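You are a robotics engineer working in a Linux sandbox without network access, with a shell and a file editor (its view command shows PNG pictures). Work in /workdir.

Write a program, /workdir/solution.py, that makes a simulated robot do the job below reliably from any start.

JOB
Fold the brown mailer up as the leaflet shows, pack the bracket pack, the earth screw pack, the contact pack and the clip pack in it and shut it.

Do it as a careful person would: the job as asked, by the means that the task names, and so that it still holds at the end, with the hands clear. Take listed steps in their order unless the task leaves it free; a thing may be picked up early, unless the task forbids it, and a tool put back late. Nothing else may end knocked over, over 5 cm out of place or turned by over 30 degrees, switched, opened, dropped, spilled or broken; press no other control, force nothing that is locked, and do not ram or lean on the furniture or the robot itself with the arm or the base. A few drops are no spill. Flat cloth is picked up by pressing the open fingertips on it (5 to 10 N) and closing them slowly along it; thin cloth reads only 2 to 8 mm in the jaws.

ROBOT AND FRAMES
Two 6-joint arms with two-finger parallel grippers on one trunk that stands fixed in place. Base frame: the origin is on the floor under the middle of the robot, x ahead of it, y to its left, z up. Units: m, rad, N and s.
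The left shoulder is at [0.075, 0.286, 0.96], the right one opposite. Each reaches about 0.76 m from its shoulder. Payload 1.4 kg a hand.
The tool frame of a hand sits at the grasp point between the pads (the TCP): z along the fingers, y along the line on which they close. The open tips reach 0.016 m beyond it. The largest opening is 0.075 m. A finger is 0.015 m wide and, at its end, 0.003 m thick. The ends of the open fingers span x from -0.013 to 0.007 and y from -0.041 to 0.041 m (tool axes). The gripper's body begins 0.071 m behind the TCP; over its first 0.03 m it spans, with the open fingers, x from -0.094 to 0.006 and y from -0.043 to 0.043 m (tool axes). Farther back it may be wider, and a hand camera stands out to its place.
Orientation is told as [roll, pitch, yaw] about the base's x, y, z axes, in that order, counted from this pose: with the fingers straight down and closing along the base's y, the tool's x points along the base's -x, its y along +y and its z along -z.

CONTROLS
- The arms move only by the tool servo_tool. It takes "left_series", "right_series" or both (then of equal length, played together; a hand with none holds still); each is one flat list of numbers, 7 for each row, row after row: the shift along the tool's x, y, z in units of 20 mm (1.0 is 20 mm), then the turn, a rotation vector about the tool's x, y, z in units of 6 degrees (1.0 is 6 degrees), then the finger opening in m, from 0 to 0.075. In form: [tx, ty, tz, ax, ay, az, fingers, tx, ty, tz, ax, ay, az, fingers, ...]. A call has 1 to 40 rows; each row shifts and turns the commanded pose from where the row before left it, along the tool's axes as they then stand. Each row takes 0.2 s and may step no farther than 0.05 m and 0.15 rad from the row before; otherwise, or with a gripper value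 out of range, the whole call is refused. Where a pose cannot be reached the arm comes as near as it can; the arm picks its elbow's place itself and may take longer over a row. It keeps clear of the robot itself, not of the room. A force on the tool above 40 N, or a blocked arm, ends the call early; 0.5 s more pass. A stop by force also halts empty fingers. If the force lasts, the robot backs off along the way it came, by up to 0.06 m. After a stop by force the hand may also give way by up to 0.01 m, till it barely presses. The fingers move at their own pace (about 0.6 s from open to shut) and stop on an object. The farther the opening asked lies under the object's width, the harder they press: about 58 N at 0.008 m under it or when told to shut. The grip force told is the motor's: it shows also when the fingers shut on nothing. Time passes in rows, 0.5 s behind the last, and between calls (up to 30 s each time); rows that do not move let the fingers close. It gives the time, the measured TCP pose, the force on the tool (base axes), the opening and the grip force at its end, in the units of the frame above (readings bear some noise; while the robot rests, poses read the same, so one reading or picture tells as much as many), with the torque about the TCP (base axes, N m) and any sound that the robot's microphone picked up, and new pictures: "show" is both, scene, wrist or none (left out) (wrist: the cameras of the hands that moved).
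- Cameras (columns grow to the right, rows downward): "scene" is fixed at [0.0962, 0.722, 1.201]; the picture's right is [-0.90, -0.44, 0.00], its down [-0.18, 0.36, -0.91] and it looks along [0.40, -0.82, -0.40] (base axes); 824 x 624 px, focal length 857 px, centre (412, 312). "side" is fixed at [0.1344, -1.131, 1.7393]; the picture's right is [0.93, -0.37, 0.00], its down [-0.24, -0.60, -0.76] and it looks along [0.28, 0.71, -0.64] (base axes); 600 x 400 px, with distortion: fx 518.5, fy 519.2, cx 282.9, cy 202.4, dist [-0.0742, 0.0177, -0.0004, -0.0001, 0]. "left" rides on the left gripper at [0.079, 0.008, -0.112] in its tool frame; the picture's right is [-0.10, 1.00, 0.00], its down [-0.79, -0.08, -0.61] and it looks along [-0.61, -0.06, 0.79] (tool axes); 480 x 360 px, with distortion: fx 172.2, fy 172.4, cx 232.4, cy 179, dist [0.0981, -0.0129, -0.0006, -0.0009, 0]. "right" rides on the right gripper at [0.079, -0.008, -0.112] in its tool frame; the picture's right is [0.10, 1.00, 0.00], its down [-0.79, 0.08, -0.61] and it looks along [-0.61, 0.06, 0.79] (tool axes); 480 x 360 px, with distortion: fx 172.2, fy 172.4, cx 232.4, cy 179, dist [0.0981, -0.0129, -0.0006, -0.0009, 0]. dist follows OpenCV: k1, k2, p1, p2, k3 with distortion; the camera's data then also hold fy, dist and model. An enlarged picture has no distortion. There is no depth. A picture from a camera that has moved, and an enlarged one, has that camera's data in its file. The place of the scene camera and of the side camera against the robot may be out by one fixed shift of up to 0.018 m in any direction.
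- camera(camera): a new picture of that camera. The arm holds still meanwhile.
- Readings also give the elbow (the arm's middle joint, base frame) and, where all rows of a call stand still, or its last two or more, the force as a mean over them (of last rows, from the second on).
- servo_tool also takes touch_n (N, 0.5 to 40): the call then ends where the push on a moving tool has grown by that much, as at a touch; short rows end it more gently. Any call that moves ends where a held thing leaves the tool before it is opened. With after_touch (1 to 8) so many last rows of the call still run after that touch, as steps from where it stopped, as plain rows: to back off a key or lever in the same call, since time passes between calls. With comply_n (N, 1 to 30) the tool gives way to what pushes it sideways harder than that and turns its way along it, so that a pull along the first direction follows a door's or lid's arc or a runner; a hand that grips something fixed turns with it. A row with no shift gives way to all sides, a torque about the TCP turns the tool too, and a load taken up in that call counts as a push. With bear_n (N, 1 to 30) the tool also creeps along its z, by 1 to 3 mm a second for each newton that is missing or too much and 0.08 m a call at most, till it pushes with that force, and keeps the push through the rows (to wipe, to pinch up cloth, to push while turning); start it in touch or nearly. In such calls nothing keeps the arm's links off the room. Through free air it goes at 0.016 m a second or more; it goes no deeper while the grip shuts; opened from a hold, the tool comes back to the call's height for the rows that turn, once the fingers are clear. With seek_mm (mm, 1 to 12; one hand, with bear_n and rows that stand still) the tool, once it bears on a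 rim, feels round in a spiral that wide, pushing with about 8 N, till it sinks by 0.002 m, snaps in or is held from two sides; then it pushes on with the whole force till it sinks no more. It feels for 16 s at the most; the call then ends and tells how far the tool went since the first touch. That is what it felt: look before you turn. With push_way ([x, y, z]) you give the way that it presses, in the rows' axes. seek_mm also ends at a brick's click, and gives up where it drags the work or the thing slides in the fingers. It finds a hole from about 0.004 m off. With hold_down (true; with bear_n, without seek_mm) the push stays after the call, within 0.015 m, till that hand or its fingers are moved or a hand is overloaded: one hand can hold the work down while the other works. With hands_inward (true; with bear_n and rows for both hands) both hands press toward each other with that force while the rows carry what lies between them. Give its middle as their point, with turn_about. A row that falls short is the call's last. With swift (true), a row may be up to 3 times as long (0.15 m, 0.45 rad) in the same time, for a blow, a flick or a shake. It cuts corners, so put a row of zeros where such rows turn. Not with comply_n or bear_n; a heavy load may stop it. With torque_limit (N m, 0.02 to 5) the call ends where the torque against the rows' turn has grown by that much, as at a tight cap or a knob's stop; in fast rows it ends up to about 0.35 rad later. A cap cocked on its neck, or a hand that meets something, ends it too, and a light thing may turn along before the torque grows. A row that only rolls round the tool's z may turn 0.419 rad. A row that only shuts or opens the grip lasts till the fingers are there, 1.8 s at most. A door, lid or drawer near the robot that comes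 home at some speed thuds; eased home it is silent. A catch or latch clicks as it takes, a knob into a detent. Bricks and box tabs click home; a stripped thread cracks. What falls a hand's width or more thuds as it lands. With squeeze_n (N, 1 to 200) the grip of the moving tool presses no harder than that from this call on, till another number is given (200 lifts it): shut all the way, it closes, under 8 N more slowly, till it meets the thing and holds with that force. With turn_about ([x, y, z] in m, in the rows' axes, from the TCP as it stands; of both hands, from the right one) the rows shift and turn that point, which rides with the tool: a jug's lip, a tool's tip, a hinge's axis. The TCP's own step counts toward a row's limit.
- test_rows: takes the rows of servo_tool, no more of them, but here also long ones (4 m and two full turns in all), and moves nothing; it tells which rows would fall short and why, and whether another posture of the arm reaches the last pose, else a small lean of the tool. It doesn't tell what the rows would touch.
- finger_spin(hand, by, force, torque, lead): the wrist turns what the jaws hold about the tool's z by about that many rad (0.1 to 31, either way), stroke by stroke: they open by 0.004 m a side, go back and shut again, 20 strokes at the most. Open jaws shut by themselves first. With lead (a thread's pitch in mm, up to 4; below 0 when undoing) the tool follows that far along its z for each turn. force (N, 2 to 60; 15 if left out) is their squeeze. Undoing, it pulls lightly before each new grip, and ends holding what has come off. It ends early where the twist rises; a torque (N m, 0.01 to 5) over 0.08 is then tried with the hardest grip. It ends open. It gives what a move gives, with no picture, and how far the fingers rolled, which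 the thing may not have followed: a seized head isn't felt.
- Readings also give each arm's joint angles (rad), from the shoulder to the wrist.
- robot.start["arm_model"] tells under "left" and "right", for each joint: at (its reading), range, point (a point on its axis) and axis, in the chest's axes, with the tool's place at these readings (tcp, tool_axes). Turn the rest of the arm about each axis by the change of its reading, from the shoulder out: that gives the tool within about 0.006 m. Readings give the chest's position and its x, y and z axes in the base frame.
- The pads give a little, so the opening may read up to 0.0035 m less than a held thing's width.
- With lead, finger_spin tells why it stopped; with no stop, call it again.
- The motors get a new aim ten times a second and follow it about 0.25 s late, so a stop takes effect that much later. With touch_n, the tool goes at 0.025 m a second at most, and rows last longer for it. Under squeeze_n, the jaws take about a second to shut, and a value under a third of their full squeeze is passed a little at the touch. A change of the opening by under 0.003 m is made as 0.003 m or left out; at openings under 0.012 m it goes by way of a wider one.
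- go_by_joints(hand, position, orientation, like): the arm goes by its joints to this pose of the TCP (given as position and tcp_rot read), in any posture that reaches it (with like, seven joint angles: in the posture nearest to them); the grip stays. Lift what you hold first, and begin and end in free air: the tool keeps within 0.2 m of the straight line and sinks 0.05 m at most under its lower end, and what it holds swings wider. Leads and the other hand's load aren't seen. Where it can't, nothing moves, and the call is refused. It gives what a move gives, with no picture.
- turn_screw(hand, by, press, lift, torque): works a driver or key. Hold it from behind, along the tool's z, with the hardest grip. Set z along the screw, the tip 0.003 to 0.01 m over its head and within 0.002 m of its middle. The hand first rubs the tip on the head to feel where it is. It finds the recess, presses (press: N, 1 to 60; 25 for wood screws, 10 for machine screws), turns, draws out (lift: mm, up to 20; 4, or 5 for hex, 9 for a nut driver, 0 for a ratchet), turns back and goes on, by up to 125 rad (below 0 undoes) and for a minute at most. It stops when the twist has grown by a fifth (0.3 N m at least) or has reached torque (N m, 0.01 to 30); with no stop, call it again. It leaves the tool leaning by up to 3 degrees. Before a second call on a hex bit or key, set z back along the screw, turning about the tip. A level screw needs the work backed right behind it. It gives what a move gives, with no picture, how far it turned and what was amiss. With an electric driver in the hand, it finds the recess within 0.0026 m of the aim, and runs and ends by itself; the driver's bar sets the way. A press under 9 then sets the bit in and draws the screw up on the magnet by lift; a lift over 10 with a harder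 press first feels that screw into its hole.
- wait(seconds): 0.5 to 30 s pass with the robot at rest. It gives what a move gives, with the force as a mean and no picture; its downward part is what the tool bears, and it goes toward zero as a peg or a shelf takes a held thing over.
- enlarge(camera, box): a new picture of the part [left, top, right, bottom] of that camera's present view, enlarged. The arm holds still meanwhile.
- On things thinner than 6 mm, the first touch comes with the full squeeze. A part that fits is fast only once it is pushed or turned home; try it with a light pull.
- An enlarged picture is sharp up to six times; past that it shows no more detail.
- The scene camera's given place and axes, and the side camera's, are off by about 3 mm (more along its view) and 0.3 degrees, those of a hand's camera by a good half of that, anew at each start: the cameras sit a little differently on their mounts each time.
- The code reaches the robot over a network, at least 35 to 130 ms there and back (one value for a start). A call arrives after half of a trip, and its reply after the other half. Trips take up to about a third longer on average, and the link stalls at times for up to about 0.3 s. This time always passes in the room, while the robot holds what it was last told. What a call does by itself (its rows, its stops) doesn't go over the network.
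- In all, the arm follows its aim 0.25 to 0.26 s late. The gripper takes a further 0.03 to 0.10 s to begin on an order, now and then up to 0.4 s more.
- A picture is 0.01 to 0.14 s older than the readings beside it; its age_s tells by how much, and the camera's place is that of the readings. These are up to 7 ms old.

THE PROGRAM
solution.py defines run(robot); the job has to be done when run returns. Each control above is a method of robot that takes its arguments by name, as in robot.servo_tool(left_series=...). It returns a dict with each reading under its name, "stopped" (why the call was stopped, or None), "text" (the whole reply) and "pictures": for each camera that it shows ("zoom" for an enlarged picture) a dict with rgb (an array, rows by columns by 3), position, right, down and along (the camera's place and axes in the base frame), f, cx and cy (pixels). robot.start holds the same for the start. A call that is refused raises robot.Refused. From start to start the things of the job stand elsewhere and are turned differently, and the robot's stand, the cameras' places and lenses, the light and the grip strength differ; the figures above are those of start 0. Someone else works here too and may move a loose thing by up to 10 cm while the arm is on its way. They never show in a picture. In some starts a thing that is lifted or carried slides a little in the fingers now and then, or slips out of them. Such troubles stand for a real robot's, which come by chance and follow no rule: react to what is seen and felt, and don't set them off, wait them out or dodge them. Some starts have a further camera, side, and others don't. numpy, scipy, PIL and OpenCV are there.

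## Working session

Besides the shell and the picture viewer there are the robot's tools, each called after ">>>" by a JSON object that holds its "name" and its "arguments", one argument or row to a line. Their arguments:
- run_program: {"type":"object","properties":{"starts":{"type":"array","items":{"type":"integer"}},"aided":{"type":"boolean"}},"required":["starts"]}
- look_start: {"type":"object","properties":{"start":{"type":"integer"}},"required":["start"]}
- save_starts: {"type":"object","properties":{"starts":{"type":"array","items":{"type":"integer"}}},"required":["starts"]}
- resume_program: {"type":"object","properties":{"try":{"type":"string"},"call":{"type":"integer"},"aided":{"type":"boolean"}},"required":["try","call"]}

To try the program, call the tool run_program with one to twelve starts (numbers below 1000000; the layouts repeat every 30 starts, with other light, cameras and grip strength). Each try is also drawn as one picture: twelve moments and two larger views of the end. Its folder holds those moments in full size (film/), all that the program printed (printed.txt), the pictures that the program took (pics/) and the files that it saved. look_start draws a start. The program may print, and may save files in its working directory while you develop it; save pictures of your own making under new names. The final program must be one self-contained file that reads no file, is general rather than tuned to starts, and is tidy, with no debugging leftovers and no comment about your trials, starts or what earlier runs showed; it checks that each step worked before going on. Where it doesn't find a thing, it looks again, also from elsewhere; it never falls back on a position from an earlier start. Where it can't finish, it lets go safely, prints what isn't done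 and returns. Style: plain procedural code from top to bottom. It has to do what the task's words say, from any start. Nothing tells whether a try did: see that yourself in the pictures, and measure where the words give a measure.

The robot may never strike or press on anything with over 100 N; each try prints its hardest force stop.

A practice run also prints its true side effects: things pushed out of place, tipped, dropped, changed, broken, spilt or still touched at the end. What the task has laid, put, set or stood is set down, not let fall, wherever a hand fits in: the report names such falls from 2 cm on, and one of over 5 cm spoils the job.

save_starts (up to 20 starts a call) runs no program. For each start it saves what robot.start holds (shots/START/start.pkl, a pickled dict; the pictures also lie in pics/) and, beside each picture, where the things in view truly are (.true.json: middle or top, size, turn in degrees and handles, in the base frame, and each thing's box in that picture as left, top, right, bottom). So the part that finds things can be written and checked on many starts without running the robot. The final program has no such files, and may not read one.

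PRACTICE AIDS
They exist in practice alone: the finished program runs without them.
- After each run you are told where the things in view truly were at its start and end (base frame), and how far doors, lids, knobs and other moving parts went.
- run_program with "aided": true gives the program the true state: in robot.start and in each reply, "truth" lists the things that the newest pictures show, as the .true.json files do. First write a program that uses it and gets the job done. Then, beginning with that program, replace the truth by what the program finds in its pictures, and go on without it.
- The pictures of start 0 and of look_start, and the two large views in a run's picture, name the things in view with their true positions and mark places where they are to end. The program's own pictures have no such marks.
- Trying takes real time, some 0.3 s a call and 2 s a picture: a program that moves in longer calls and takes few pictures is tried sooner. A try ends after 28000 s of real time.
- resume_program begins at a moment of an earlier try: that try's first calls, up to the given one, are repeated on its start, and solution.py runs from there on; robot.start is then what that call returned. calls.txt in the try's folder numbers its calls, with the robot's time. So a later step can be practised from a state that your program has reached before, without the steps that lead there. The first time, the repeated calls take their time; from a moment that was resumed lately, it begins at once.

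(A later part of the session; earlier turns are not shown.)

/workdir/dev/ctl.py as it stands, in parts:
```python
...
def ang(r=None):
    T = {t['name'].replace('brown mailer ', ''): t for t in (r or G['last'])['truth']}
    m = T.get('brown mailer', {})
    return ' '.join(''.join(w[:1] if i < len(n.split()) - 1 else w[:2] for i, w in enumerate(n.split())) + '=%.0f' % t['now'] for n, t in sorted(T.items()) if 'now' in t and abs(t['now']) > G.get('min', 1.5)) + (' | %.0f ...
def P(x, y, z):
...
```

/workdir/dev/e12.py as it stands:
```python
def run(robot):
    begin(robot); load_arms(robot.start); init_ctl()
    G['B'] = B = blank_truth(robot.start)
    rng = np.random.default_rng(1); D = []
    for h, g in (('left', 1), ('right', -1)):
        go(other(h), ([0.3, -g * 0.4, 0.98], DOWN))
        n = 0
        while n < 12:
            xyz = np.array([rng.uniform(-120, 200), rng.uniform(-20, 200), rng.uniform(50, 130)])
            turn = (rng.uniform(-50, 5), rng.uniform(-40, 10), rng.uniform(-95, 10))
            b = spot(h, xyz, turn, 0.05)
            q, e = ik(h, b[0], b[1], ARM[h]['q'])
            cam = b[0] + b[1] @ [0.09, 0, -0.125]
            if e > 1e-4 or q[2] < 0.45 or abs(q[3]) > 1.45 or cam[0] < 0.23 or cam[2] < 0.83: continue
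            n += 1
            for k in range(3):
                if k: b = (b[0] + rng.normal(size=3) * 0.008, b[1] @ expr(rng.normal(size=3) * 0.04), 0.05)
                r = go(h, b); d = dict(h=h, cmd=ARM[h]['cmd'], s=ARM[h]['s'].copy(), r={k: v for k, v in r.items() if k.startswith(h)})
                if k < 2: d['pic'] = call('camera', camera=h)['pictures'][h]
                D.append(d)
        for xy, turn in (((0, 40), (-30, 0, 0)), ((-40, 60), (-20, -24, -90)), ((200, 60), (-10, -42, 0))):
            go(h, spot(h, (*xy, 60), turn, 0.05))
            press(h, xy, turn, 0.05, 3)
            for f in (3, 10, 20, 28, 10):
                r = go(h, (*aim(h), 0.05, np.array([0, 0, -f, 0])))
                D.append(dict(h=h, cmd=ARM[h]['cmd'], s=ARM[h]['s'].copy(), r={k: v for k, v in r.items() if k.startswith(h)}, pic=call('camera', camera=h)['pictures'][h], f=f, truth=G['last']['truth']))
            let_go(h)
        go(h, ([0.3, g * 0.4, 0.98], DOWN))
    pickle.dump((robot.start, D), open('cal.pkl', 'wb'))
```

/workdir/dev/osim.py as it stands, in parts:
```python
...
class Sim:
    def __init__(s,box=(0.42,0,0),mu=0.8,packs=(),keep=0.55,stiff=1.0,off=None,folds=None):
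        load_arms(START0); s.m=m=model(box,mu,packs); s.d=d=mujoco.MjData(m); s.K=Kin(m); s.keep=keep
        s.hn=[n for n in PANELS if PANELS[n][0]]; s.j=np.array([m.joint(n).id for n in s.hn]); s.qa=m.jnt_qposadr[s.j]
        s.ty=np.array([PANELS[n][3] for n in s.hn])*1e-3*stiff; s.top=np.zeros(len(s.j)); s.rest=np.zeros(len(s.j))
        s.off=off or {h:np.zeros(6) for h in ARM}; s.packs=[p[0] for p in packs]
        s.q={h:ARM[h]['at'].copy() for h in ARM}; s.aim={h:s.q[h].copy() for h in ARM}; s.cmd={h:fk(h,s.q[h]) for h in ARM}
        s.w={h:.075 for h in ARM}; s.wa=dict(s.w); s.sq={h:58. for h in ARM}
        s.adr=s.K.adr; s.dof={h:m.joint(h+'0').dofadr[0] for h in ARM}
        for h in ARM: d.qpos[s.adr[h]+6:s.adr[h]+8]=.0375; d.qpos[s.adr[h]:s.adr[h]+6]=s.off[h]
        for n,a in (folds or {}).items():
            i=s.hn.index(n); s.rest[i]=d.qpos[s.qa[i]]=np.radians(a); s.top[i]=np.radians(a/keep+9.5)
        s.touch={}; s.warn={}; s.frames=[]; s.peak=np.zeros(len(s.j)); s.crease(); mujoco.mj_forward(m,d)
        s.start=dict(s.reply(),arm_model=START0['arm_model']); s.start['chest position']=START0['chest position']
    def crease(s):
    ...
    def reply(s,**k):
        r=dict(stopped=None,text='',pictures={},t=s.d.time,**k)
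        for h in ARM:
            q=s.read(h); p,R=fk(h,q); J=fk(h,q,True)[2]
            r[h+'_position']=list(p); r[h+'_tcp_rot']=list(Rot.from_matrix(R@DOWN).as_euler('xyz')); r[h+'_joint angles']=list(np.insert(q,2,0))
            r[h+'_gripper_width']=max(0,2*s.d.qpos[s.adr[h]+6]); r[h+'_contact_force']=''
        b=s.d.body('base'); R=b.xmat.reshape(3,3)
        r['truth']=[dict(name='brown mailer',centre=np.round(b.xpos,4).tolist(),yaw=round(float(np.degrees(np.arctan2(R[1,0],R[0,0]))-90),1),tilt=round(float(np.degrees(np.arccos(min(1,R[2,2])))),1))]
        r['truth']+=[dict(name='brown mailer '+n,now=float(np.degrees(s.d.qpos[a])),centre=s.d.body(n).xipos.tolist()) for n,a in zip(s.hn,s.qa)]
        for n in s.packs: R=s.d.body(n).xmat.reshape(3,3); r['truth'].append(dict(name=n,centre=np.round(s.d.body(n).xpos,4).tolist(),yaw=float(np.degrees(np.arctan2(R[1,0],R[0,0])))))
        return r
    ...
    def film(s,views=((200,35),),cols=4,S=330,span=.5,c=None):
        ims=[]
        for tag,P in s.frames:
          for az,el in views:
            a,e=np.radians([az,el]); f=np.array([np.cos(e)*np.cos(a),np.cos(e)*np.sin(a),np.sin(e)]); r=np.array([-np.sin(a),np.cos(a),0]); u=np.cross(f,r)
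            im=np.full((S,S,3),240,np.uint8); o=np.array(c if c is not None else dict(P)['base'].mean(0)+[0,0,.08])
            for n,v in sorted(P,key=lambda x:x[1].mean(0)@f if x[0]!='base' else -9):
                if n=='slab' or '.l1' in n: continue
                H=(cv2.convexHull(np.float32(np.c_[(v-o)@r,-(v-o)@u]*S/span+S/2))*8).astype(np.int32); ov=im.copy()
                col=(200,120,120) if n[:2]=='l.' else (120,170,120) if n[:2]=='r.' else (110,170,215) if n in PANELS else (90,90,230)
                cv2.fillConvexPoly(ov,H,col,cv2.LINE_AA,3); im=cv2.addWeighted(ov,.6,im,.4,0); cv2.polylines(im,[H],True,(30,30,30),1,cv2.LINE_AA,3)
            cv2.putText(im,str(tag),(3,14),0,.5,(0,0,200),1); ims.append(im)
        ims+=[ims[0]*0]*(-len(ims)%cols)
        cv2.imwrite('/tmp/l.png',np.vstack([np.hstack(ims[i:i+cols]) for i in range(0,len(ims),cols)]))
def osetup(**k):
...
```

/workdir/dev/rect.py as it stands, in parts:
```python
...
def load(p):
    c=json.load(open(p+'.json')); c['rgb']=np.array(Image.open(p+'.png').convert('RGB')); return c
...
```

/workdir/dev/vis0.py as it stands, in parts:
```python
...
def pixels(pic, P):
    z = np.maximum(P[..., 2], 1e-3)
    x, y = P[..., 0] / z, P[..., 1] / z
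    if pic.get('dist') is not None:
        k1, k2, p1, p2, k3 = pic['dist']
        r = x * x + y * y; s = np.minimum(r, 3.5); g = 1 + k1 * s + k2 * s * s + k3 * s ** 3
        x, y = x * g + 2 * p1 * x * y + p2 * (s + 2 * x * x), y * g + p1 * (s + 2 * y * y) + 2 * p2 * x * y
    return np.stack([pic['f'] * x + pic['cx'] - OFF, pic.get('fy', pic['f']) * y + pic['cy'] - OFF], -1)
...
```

```bash
mkdir -p /workdir/src; cd /workdir/src
cat > a_model.py <<'E'
import cv2
import numpy as np
from scipy.spatial.transform import Rotation

HANDS = ('left', 'right')
SIDE = {'left': 1, 'right': -1}
OTHER = {'left': 'right', 'right': 'left'}
DOWN = np.diag([-1.0, 1.0, -1.0])
TABLE = 0.740
OPEN = 0.075
G = {}
ARM = {}


# ---------------------------------------------------------------- geometry

def expr(v):
    return cv2.Rodrigues(np.asarray(v, float))[0]


def logr(R):
    return Rotation.from_matrix(R).as_rotvec()


def rx(deg):
    return expr([np.radians(deg), 0, 0])


def ry(deg):
    return expr([0, np.radians(deg), 0])


def rz(deg):
    return expr([0, 0, np.radians(deg)])


def square(M):
    u, _, v = np.linalg.svd(np.array(M, float).T)
    return u @ v


# ---------------------------------------------------------------- the mailer
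# Box frame, in mm: origin under the middle of the base, x towards the lid, y to the left.

def rect(x0, x1, y0, y1):
    return [(x0, y0), (x1, y0), (x1, y1), (x0, y1)]


def die_cut():
    """Each panel of the flat blank: parent, point and axis of its crease, outline."""
    tuck = [(244.2, 87), (282, 87), (293, 84), (301, 76), (304, 65)]
    cut = {'base': (None, (0, 0), (0, 0, 1), rect(-61.5, 61.5, -103.2, 103.2)),
           'front wall': ('base', (-61.5, 0), (0, 1, 0), rect(-124.6, -61.5, -100, 100)),
           'back wall': ('base', (61.5, 0), (0, -1, 0), rect(61.5, 124.6, -100, 100)),
           'lid': ('back wall', (124.6, 0), (0, -1, 0), rect(124.6, 244.2, -92.3, 92.3)),
           'tuck flap': ('lid', (244.2, 0), (0, -1, 0), tuck + [(x, -y) for x, y in tuck[::-1]])}
    ear = [(65.5, 100), (122.8, 100), (121, 134), (107.5, 156.8), (69, 156.8), (65.5, 153)]
    wing = [(127, 92.2), (131, 106), (141, 120), (158, 133.5), (180, 146), (220.5, 146), (238.5, 92.2)]
    for h, g in SIDE.items():
        for name, parent, y0, outline in (
                ('front ear', 'front wall', 100, [(-x, y) for x, y in ear]),
                ('back ear', 'back wall', 100, ear),
                ('outer wall', 'base', 103.2, rect(-63.5, 63.5, 103.2, 166.3)),
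                ('wall top', h + ' outer wall', 166.3, rect(-59.5, 59.5, 166.3, 173)),
                ('inner wall', h + ' wall top', 173, [(-59.5, 173), (59.5, 173), (56, 233.5), (-56, 233.5)]),
                ('lid wing', 'lid', 92.2, wing)):
            cut[h + ' ' + name] = (parent, (0, g * y0), (g, 0, 0), [(x, g * y) for x, y in outline])
    return cut


PANELS = die_cut()

# The estimate X (covariance G['cov']): the base's x, y and yaw, the angle of each crease, and for each
# arm its joint offsets, its shift, its camera's mount and the slack left at its latest picture.
BOX = [0, 1, 2]
CREASE = {name: 2 + i for i, name in enumerate(PANELS) if i}
FIRST = {h: 19 + 21 * i for i, h in enumerate(HANDS)}
ARM_SIGMA = np.repeat([0.035, 0.035, 0.012, 0.0012, 0.003, 0.0006, 0.002], 3)
X = np.zeros(61)


def frames(x):
    """For each panel the rotation and shift that take its flat mid-plane (m) to the base frame."""
    out = {'base': (expr([0, 0, x[2]]), np.array([x[0], x[1], TABLE + 0.0015]))}
    for name, i in CREASE.items():
        parent, point, axis, _ = PANELS[name]
        R, t = out[parent]
        Q, c = expr(np.multiply(axis, x[i])), np.array([*point, 0]) / 1000
        out[name] = R @ Q, t + R @ (c - Q @ c)
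    return out


def angle(name):
    return np.degrees(X[CREASE[name]])


def box_axes():
    return expr([0, 0, X[2]])


def to_world(xyz):
    return np.array([X[0], X[1], TABLE]) + box_axes() @ xyz / 1000


def to_box(p):
    return (p - [X[0], X[1], TABLE]) @ box_axes() * 1000


# ---------------------------------------------------------------- the arms

JOINTS = [0, 1, 3, 4, 5, 6]
STIFFNESS = np.array([80, 80, 80, 10, 10, 10.0])
LAG = np.array([7, 28, 18, 29, 24, 21]) * 1e-3
PLAY = np.array([3, 2, 1, 3, 2.5, 3]) * 1e-3


def load_arms(start):
    chest = np.array(start['chest position'])
    for h in HANDS:
        m = start['arm_model'][h]
        axis = np.array(m['axis'])[JOINTS]
        ARM[h] = dict(at=np.array(m['at'])[JOINTS], range=np.array(m['range'])[JOINTS],
                      point=np.array(m['point'])[JOINTS] + chest, tcp=np.array(m['tcp']) + chest,
                      axis=axis / np.linalg.norm(axis, axis=1)[:, None], R=square(m['tool_axes']))


def fk(h, q, more=False):
    """Tool pose at these joint angles; with more, also the Jacobian and the joints' places."""
    a = ARM[h]
    R, t, axes, points = np.eye(3), np.zeros(3), [], []
    for w, c, d in zip(a['axis'], a['point'], q - a['at']):
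        axes.append(R @ w)
        points.append(R @ c + t)
        Q = expr(w * d)
        R, t = R @ Q, t + R @ (c - Q @ c)
    p = R @ a['tcp'] + t
    if not more:
        return p, R @ a['R']
    axes, points = np.array(axes), np.array(points)
    return p, R @ a['R'], np.vstack([np.cross(axes, p - points).T, axes.T]), points


def ik(h, p, R, q):
    """Joint angles near q for a tool pose, and how far they fall short."""
    for _ in range(60):
        p0, R0, J, _ = fk(h, q, True)
        e = np.r_[p - p0, 0.2 * logr(R @ R0.T)]
        if np.linalg.norm(e) < 2e-5:
            break
        J[3:] *= 0.2
        d = np.linalg.solve(J.T @ J + 1e-5 * np.eye(6), J.T @ e)
        q = np.clip(q + d / max(1, np.abs(d).max() / 0.3), *ARM[h]['range'].T)
    return q, np.linalg.norm(e)


def read(h):
    r = G['last']
    return np.array(r[h + '_position'], float), Rotation.from_euler('xyz', r[h + '_tcp_rot']).as_matrix() @ DOWN


def motor(h):
    return ik(h, *read(h), np.array(G['last'][h + '_joint angles'])[JOINTS])[0]


def true_pose(h, q, x=X):
    """Where the tool really is at these motor angles."""
    e = x[FIRST[h]:]
    p, R = fk(h, q + e[:6] - PLAY * ARM[h]['way'])
    return p + e[6:9] + e[15:18], expr(e[18:21]) @ R


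def motor_for(h, p, R, q):
    e = X[FIRST[h]:]
    slack = e[:6] - PLAY * ARM[h]['way']
    q, short = ik(h, p - e[6:9] - e[15:18], expr(-e[18:21]) @ R, q + slack)
    return q - slack, short


def where(h):
    return true_pose(h, motor(h))


def aim(h):
    return true_pose(h, ARM[h]['q'])


def call(name, **args):
    reply = getattr(G['robot'], name)(**args)
    G['last'].update(reply)
    return reply


def begin(robot):
    G.update(robot=robot, last=dict(robot.start))
    load_arms(robot.start)
    X[:] = 0
    G['cov'] = np.diag(np.r_[0.02, 0.02, 0.05, [0.003] * 16, ARM_SIGMA, ARM_SIGMA] ** 2)
    for h, a in ARM.items():
        a.update(cmd=read(h), q=motor(h), way=np.zeros(6), bias=np.zeros(6), load=np.zeros(6), push=np.zeros(4),
                 w=min(OPEN, robot.start[h + '_gripper_width']))
E
cat > b_see.py <<'E'


# ---------------------------------------------------------------- seeing

FINGER = [[(x, y, z) for x in (-9, 6) for y in (-2, 6) for z in (17,)] + [(x, y, -12) for x in (-30, 7) for y in (-2, 12)],
          [(x, y, -12) for x in (-30, 7) for y in (-2, 12)] + [(x, y, -47) for x in (-60, 8) for y in (-2, 27)],
          [(x, y, -47) for x in (-60, 8) for y in (-2, 27)] + [(x, y, -72) for x in (-96, 8) for y in (-40, 32)]]


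def project(view, points):
    """Pixels of points given in the camera's own axes."""
    return points[..., :2] / np.maximum(points[..., 2:], 0.005) * view['f'] + view['centre']


def fill(mask, pixels):
    hull = cv2.convexHull(np.clip(pixels, -4000, 4000).astype(np.float32))
    cv2.fillConvexPoly(mask, np.round(hull * 4).astype(np.int32), 1, shift=2)


def sample(image, pixels):
    flat = pixels.reshape(-1, pixels.shape[-2], 2).astype(np.float32)
    return cv2.remap(image, flat[..., 0], flat[..., 1], cv2.INTER_LINEAR).reshape(pixels.shape[:-1])


def camera_pose(view, x):
    h = view['hand']
    if h is None:
        return view['place']
    p, R = true_pose(h, view['q'], x)
    e = x[FIRST[h]:]
    return p + R @ (view['mount'][0] + e[9:12]), R @ view['mount'][1] @ expr(e[12:15])


def robot_mask(view):
    """The pixels that the robot's own hands and forearms may cover."""
    mask = np.zeros(view['rgb'].shape[:2], np.uint8)
    c, C = camera_pose(view, X)
    ball = np.array([(x, y, z) for x in (-1, 0, 1) for y in (-1, 0, 1) for z in (-1, 0, 1) if x or y or z])
    ball = ball / np.linalg.norm(ball, axis=1)[:, None]
    for h in HANDS:
        q = motor(h)
        p, R = true_pose(h, q)
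        half = 500 * G['last'][h + '_gripper_width']
        parts = [p + np.add(piece, (0, half, 0)) * (1, g, 1) / 1000 @ R.T for piece in FINGER for g in (1, -1)]
        parts.append(p + np.array([(x, y, z) for x in (-96, 10) for y in (-50, 50) for z in (-70, -112)]) / 1000 @ R.T)
        if h != view['hand']:
            joints = fk(h, q, True)[3]
            wrist, lens = p + R @ (-0.044, 0, -0.17), p + R @ (0.086, 0, -0.12)
            for a, b, r in ((wrist, lens, 0.03), (wrist, joints[3], 0.07), (joints[3], joints[2], 0.06), (joints[2], joints[1], 0.06)):
                parts.append(np.vstack([a + r * ball, b + r * ball]))
        for part in parts:
            inside = (part - c) @ C
            if (inside[:, 2] > 0.005).sum() > 2:
                fill(mask, project(view, inside[inside[:, 2] > 0.005]))
    return cv2.dilate(mask, np.ones((5, 5), np.uint8)) > 0


def make_view(pic, h):
    """A picture without distortion or colour cast, with a map of what is card (+1) and what is not (-1)."""
    f, centre = np.array([pic['f'], pic.get('fy') or pic['f']]), np.array([pic['cx'], pic['cy']]) - 0.5
    rgb = pic['rgb'].astype(np.float32)
    if pic.get('dist') is not None:
        rgb = cv2.undistort(rgb, np.array([[f[0], 0, centre[0]], [0, f[1], centre[1]], [0, 0, 1]]), np.array(pic['dist']))
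    some = rgb[::3, ::3].reshape(-1, 3)
    total = some.sum(1) + 1
    warmth = (some[:, 0] - some[:, 2]) / total
    white = (total > np.percentile(total, 55)) & (some.max(1) < 250)
    white &= warmth < np.percentile(warmth[white], 8) + 0.04
    rgb /= np.median(some[white], 0)
    place = np.array(pic['position'], float), square([pic['right'], pic['down'], pic['along']])
    view = dict(rgb=rgb, f=f, centre=centre, hand=h, place=place)
    if h:
        p, R = read(h)
        view.update(q=motor(h), mount=((place[0] - p) @ R, R.T @ place[1]))
    smooth = cv2.GaussianBlur(rgb, (0, 0), 0.8)
    light = smooth.mean(2)
    warmth = (smooth[..., 0] - smooth[..., 2]) / (light + 0.05)
    card = np.clip((warmth - 0.25) / 0.1, -1, 1)
    view['hidden'] = robot_mask(view)
    card[(light < 0.12) | (warmth > 1.15) | (view['hidden'] & (card < 0.9))] = 0
    view.update(card=card, brown=rgb[..., 0] - rgb[..., 2], light=np.log(light + 0.05))
    return view


def outline_points():
    """Points along the cut edges and creases: panel number, place, tangent and outward normal (m)."""
    rows = []
    for k, (_, _, _, outline) in enumerate(PANELS.values()):
        corners = np.array(outline, float)
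        for a, b in zip(corners, np.roll(corners, -1, 0)):
            length = np.linalg.norm(b - a)
            t = (b - a) / length
            n = np.array([t[1], -t[0]])
            n *= np.sign(n @ (a - corners.mean(0)))
            count = int(length / 5) if length > 9 else 0
            rows += [(k, *(a + t * (2 + (length - 4) * (i + 0.5) / count)) / 1000, 0, *t, 0, *n, 0) for i in range(count)]
    rows = np.array(rows)
    return rows[:, 0].astype(int), rows[:, 1:4], rows[:, 4:7], rows[:, 7:]


EDGE_PANEL, EDGE_POINT, EDGE_ALONG, EDGE_OUT = outline_points()
SLABS = [np.array([(x, y, z) for x, y in p[3] for z in (-1.5, 1.5)]) / 1000 for p in PANELS.values()]


def panels_in(view, x):
    """Rotation and shift of each panel in the camera's axes."""
    c, C = camera_pose(view, x)
    poses = frames(x).values()
    return np.array([C.T @ R for R, _ in poses]), np.array([(t - c) @ C for _, t in poses])


def silhouette(view, x):
    mask = np.zeros(view['card'].shape, np.uint8)
    for slab, R, t in zip(SLABS, *panels_in(view, x)):
        points = slab @ R.T + t
        if points[:, 2].max() > 0.02:
            fill(mask, project(view, points))
    return mask


def edge_pixels(view, x, panel, points):
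    R, t = panels_in(view, x)
    inside = np.einsum('nij,nj->ni', R[panel], points) + t[panel]
    return project(view, inside), inside[:, 2]


def find_edges(view, x, reach):
    """Where the mailer's silhouette is seen, within reach pixels of where x puts it."""
    R, t = panels_in(view, x)
    facing = -np.sign((R[:, :, 2] * t).sum(1))
    points = EDGE_POINT + np.outer(facing[EDGE_PANEL], (0, 0, 0.0015))
    uv, depth = edge_pixels(view, x, EDGE_PANEL, points)
    along, out = (edge_pixels(view, x, EDGE_PANEL, points + 0.001 * d)[0] - uv for d in (EDGE_ALONG, EDGE_OUT))
    normal = along[:, ::-1] * (1, -1) / (np.linalg.norm(along, axis=1)[:, None] + 1e-9)
    normal *= np.sign((normal * out).sum(1))[:, None]
    steps = np.arange(-reach - 4, reach + 4.1, 0.5)
    line = uv[:, None] + steps[:, None] * normal[:, None]
    model = sample(silhouette(view, x).astype(np.float32), uv[:, None] + np.array([-2, 4, 7])[:, None] * normal[:, None])
    expected = (depth > 0.03) & (model[:, 0] > 0.5) & (model[:, 1:].max(1) < 0.5)
    card, brown = sample(view['card'], line), sample(view['brown'], line)
    span = max(6, reach)
    sums = np.cumsum(np.pad(card, ((0, 0), (span + 1, span))), 1)
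    n = len(steps)
    split = (2 * sums[:, span:span + n] - sums[:, :n] - sums[:, 2 * span:2 * span + n]) / (2 * span)
    i = np.arange(len(uv))
    j = 8 + (split - 0.1 * (steps / reach) ** 2)[:, 8:-8].argmax(1)
    near = j[:, None] + np.arange(-6, 4)
    drop = brown[i[:, None], near - 2] - brown[i[:, None], near + 2]
    weight = np.maximum(drop - 0.5 * drop.max(1)[:, None], 0) + 1e-9
    offset = (steps[near] * weight).sum(1) / weight.sum(1)
    clear = sample(view['hidden'].astype(np.float32), line)[i[:, None], j[:, None] + np.arange(-2, 8)].max(1) < 0.5
    found = expected & clear & (split[i, j] > 0.6)
    expected &= np.abs(card[:, n // 2 - 8:n // 2 + 9]).mean(1) > 0.6
    return EDGE_PANEL[found], points[found], normal[found], (uv + offset[:, None] * normal)[found], expected.sum()


def fit(view, x, reaches):
    """Refines x on the silhouette. Gives x, its covariance and the share of the visible outline that it explains."""
    h = view['hand']
    free = list(range(19)) + list(range(FIRST[h], FIRST[h] + 21))
    prior = np.linalg.inv(G['cov'])
    x = x.copy()
    for reach in reaches:
        panel, points, normal, target, expected = find_edges(view, x, reach)
        if len(panel) < 12:
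            return x, G['cov'], 0
        miss = ((edge_pixels(view, x, panel, points)[0] - target) * normal).sum(1)
        J = np.zeros((len(miss), len(x)))
        for k in free:
            nudged = x.copy()
            nudged[k] += 1e-5
            J[:, k] = (((edge_pixels(view, nudged, panel, points)[0] - target) * normal).sum(1) - miss) / 1e-5
        step = np.zeros(len(x))
        for scale in (1.0, 0.5, 0.3, 0.3):
            weight = 1 / (1 + ((miss + J @ step) / (scale * reach)) ** 2) ** 2 / (0.4 * reach) ** 2
            H = prior + J.T @ (J * weight[:, None])
            step = np.linalg.solve(H, prior @ (X - x) - J.T @ (weight * miss))
        x += step
    return x, np.linalg.inv(H), (np.abs(miss + J @ step) < 1.5).sum() / max(expected, len(miss))


def forget(indices, sigma, value=None):
    """Drops what is known of these parts of the estimate."""
    G['cov'][indices, :] = G['cov'][:, indices] = 0
    G['cov'][indices, indices] = np.square(sigma)
    if value is not None:
        X[indices] = value


def disturb(mm, deg):
    G['cov'][BOX, BOX] += np.square([mm / 1000, mm / 1000, np.radians(deg)])


def expect(name, deg, sigma):
    forget([CREASE[name]], np.radians(sigma), np.radians(deg))


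def overlap(view, x):
    return float(view['card'][silhouette(view, x) > 0].sum())


def study(view):
    """Updates the estimate from one wrist picture; tells whether the picture fits it."""
    slack = list(range(FIRST[view['hand']] + 15, FIRST[view['hand']] + 21))
    forget(slack, ARM_SIGMA[15:], 0)
    x, cov, share = fit(view, X, (30, 22, 15, 10, 6, 4, 3, 3))
    G['share'] = share
    if share < 0.5:
        return False
    X[:], G['cov'] = x, cov
    return True


def look(h):
    return study(make_view(call('camera', camera=h)['pictures'][h], h))
E
cat > /workdir/dev/dbg.py <<'E'
# dev helpers (not in the final program)
import pickle, os, copy
np.set_printoptions(precision=4, suppress=True, linewidth=170)
def overlay(view, x=None, scale=2):
    x = X if x is None else x
    im = np.clip(view['rgb'][..., ::-1] * 200, 0, 255).astype(np.uint8); im[view['hidden'], 0] = 160
    im = cv2.resize(im, None, fx=scale, fy=scale, interpolation=cv2.INTER_CUBIC)
    uv, d = edge_pixels(view, x, EDGE_PANEL, EDGE_POINT)
    for u in uv[d > .03]: cv2.circle(im, tuple(int(v) for v in np.clip((u + .5) * scale, -99, 9999)), 1, (0, 0, 255), -1)
    for u in find_edges(view, x, 3)[3]: cv2.circle(im, tuple(int(v) for v in (u + .5) * scale), 1, (0, 255, 0), -1)
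    return im
def sheet(ims, cols, path='/tmp/l.png', width=None):
    ims = list(ims); ims += [ims[0] * 0] * (-len(ims) % cols)
    im = np.vstack([np.hstack(ims[i:i + cols]) for i in range(0, len(ims), cols)])
    if width: im = cv2.resize(im, None, fx=width / im.shape[1], fy=width / im.shape[1], interpolation=cv2.INTER_AREA)
    cv2.imwrite(path, im)
def truth(r=None):
    return {t['name'].replace('brown mailer ', ''): t for t in (r or G['last']).get('truth', [])}
def true_box(r=None):
    m = truth(r)['brown mailer']
    return np.array([*m['centre'][:2], np.radians((m['yaw'] + 270) % 360 - 180)])
def short_name(n):
    return ''.join(w[:1] if i < len(n.split()) - 1 else w[:2] for i, w in enumerate(n.split()))
def ang(r=None):
    T = truth(r); m = T.get('brown mailer', {})
    return ' '.join(short_name(n) + '=%.0f' % t['now'] for n, t in sorted(T.items()) if 'now' in t and abs(t['now']) > G.get('min', 1.5)) + (' | %.0f %.0f %.0f a%.0f t%.0f' % (*(np.array(m['centre']) * 1000 - [0, 0, 741]), m['yaw'] + 90, m['tilt']) if m else '')
E
cat > /tmp/i.py <<'E'
import time
for f in ('src/a_model','src/b_see','dev/dbg'): exec(open('/workdir/%s.py'%f).read())
ims=[]
for st in (20,21,22):
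    start,D=pickle.load(open('/workdir/runs/024_start%d/cal.pkl'%st,'rb'))
    class Rb: pass
    Rb.start=start; begin(Rb); X[:3]=true_box(start)+[.01,-.01,.03]
    for d in D[::2]:
        if 'pic' not in d or d.get('f'): continue
        h=d['h']; G['last'].update(d['r']); ARM[h]['way']=d['s']; t=time.time()
        v=make_view(d['pic'],h); p0=to_box(where(h)[0]); ok=study(v)
        print(st,h[0],ok,'%.2f'%G['share'],(to_box(where(h)[0])-p0).round(1),((X[:3]-true_box(start))*1000).round(1),'%.2fs'%(time.time()-t))
        if st==21: ims.append(overlay(v,scale=1))
sheet(ims[:12],4)
E
python /tmp/i.py
```

```text
20 l True 0.84 [ 2.  -6.7  0.8] [ 3.1 -0.5 18.1] 0.19s
20 l True 0.83 [0.5 0.4 1.6] [ 1.2  1.  13.3] 0.17s
20 l True 0.96 [-0.7 -0.1 -0.8] [ 2.4 -0.4 14.7] 0.18s
20 l True 0.89 [ 2.8  1.3 -1.3] [-1.7 -0.8  8.1] 0.17s
20 l True 0.56 [ 1.3 -0.5  1.4] [-3.6 -1.5  2.6] 0.17s
20 l True 0.84 [ 1.6 -1.   0.6] [-2.2 -1.   7.1] 0.18s
20 l True 0.95 [-0.4  1.  -1. ] [-3.8 -2.5 -1.1] 0.17s
20 l True 0.85 [ 0.9 -1.4  0.1] [-3.4 -1.5 -0.1] 0.17s
20 l True 0.89 [ 0.5 -0.5  0. ] [-2.5 -0.5  4.3] 0.18s
20 l True 0.76 [1.6 0.1 0. ] [-2.8 -1.   1.7] 0.17s
20 l True 0.97 [-1.   0.7 -1.2] [-3.  -1.4  0.9] 0.17s
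20 l True 0.89 [-0.5  0.2 -0.3] [-3.8 -2.1 -3. ] 0.17s
20 r True 0.67 [-27.3   4.    8.3] [ 8.9  0.9 14. ] 0.18s
20 r True 0.73 [ 0.8 -1.7 -2.2] [8.5 1.9 6.6] 0.17s
20 r True 0.87 [-0.3 -0.8 -0.2] [8.2 2.  5.8] 0.18s
20 r True 0.94 [-1.1 -0.3 -6. ] [9.2 1.8 6.3] 0.17s
20 r True 0.69 [-0.  -0.5  0.2] [9.4 1.8 5.6] 0.17s
20 r True 0.91 [ 1.3  0.6 -0.3] [9.2 1.7 5.1] 0.17s
20 r True 0.95 [ 0.3 -1.6  0.2] [9.4 1.6 4.2] 0.17s
20 r True 0.78 [0.4 1.2 0.7] [9.2 1.6 3.8] 0.17s
20 r True 0.68 [-0.9  0.   0.1] [9.1 1.7 4.2] 0.17s
20 r True 0.98 [-1.6  0.9 -2. ] [9.2 2.2 4.8] 0.17s
20 r True 0.94 [ 1.4 -1.1 -0.2] [9.1 2.2 5.4] 0.17s
20 r True 0.90 [-0.7  0.1 -0.4] [9.1 2.6 6.9] 0.17s
21 l True 0.81 [ 0.7 -9.6 -0.4] [  3.4   2.3 -10.1] 0.16s
21 l True 0.88 [-1.3  1.6 -1.1] [ 2.4  2.3 -5. ] 0.17s
21 l True 0.99 [ 0.1 -0.9 -0.8] [ 2.6  2.3 -0.5] 0.17s
21 l True 0.85 [1.  2.  0.1] [1.3 1.7 1.8] 0.16s
21 l True 0.87 [ 1.3 -0.2 -0.9] [1.6 1.7 5.3] 0.17s
21 l True 0.82 [ 0.4 -0.6 -1.5] [1.7 2.  6.9] 0.17s
21 l True 0.89 [-0.3 -0.   0.7] [1.7 2.  7.5] 0.17s
21 l True 0.87 [-0.   0.8 -0.4] [1.7 1.9 7.6] 0.17s
21 l True 0.98 [-0.1 -1.5 -0.2] [1.8 2.1 9.4] 0.17s
21 l True 0.93 [-0.5  0.4  1.1] [1.9 2.2 9.9] 0.17s
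21 l True 0.90 [-0.2  0.1  1.5] [ 2.2  2.4 11. ] 0.17s
21 l True 0.82 [ 0.2 -1.2  0.9] [ 1.6  3.1 11.5] 0.17s
21 r True 0.96 [ 4.5  6.9 -1.9] [-0.2 -1.4  8.5] 0.17s
21 r True 0.97 [ 0.1  0.  -1.3] [-0.3 -1.1  7.8] 0.17s
21 r True 0.95 [ 0.8 -0.1  0.3] [-1.1 -0.6  2.7] 0.17s
21 r True 0.91 [-0.7 -0.8 -0.5] [-1.3 -0.6  3.1] 0.17s
21 r True 0.96 [ 0.5  0.4 -0.4] [-1.  -0.3  2.8] 0.17s
21 r True 0.94 [ 0.  -0.6  1.5] [-1.2 -0.6  3.3] 0.17s
21 r True 0.89 [ 1.1  0.5 -1.1] [-1.4 -0.8  3.4] 0.17s
21 r True 0.91 [-0.8  1.1  1.6] [-0.9 -1.   5. ] 0.17s
21 r True 0.99 [ 0.8  0.2 -0.4] [-0.9 -0.9  5. ] 0.17s
21 r True 0.93 [-1.  -0.1  0.2] [-0.9 -0.8  4.9] 0.17s
21 r True 0.89 [ 2.   0.  -0.6] [-1.2 -0.7  5.3] 0.17s
21 r True 0.85 [-0.8 -0.1 -0.3] [-1.1 -0.7  5.5] 0.17s
22 l True 0.81 [ -4.9 -12.7   5.9] [ 16.6  -1.  -18. ] 0.16s
22 l True 0.88 [0.2 1.6 1.5] [ 18.   -2.2 -15.6] 0.17s
22 l True 0.85 [ 1.   0.9 -0.1] [20.7 -2.2 -9.2] 0.17s
22 l True 0.76 [ 0.9  3.3 -1.1] [15.5 -1.  -8.2] 0.17s
22 l True 0.95 [ 1.5 -2.3  0.2] [15.   0.8 -1.5] 0.17s
22 l True 0.96 [-1.2  0.  -1.6] [16.4  1.5  2.5] 0.17s
22 l True 0.85 [0.6 0.3 0.9] [16.3  1.7  2.8] 0.17s
22 l True 0.93 [-0.5  0.1 -2.4] [15.1  1.2  0.9] 0.17s
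22 l True 0.91 [ 2.6 -0.1  0.7] [13.6  0.5 -3.8] 0.17s
22 l True 0.85 [-0.1  0.1  0.2] [12.  -0.8 -9.6] 0.17s
22 l True 0.81 [ 0.2 -0.9  0.3] [12.2 -0.  -7.6] 0.17s
22 l True 0.96 [-0.2 -0.8 -0.9] [13.   0.9 -3.8] 0.17s
22 r True 0.89 [  9.3  -1.9 -18.5] [  3.9  -1.1 -14.8] 0.17s
22 r True 0.89 [0.3 2.8 0.3] [ 5.7 -2.  -8.5] 0.17s
22 r True 0.91 [-1.  -0.6  0.5] [  4.9  -3.6 -10.4] 0.17s
22 r True 0.92 [ 1.9 -1.   0.2] [  4.6  -3.2 -10.4] 0.17s
22 r True 0.92 [-0.5 -0.6  0.2] [  5.   -2.9 -10.2] 0.17s
22 r True 0.91 [-0.3  0.2  0. ] [  5.   -2.9 -10.4] 0.17s
22 r True 0.90 [-0.8  1.2  0.6] [ 5.3 -3.4 -9.3] 0.17s
22 r True 0.95 [ 0.4 -0.2  0.1] [ 5.4 -3.2 -9.3] 0.17s
22 r True 0.96 [-0.8  0.   0.2] [ 5.5 -3.2 -9.6] 0.17s
22 r True 0.89 [ 2.3 -0.7 -0.5] [  5.3  -3.4 -11.8] 0.17s
22 r True 0.95 [-1.5  0.  -0.3] [  5.4  -3.5 -12. ] 0.17s
22 r True 0.64 [-1.5  1.1  3.7] [  5.2  -3.7 -13. ] 0.17s
```

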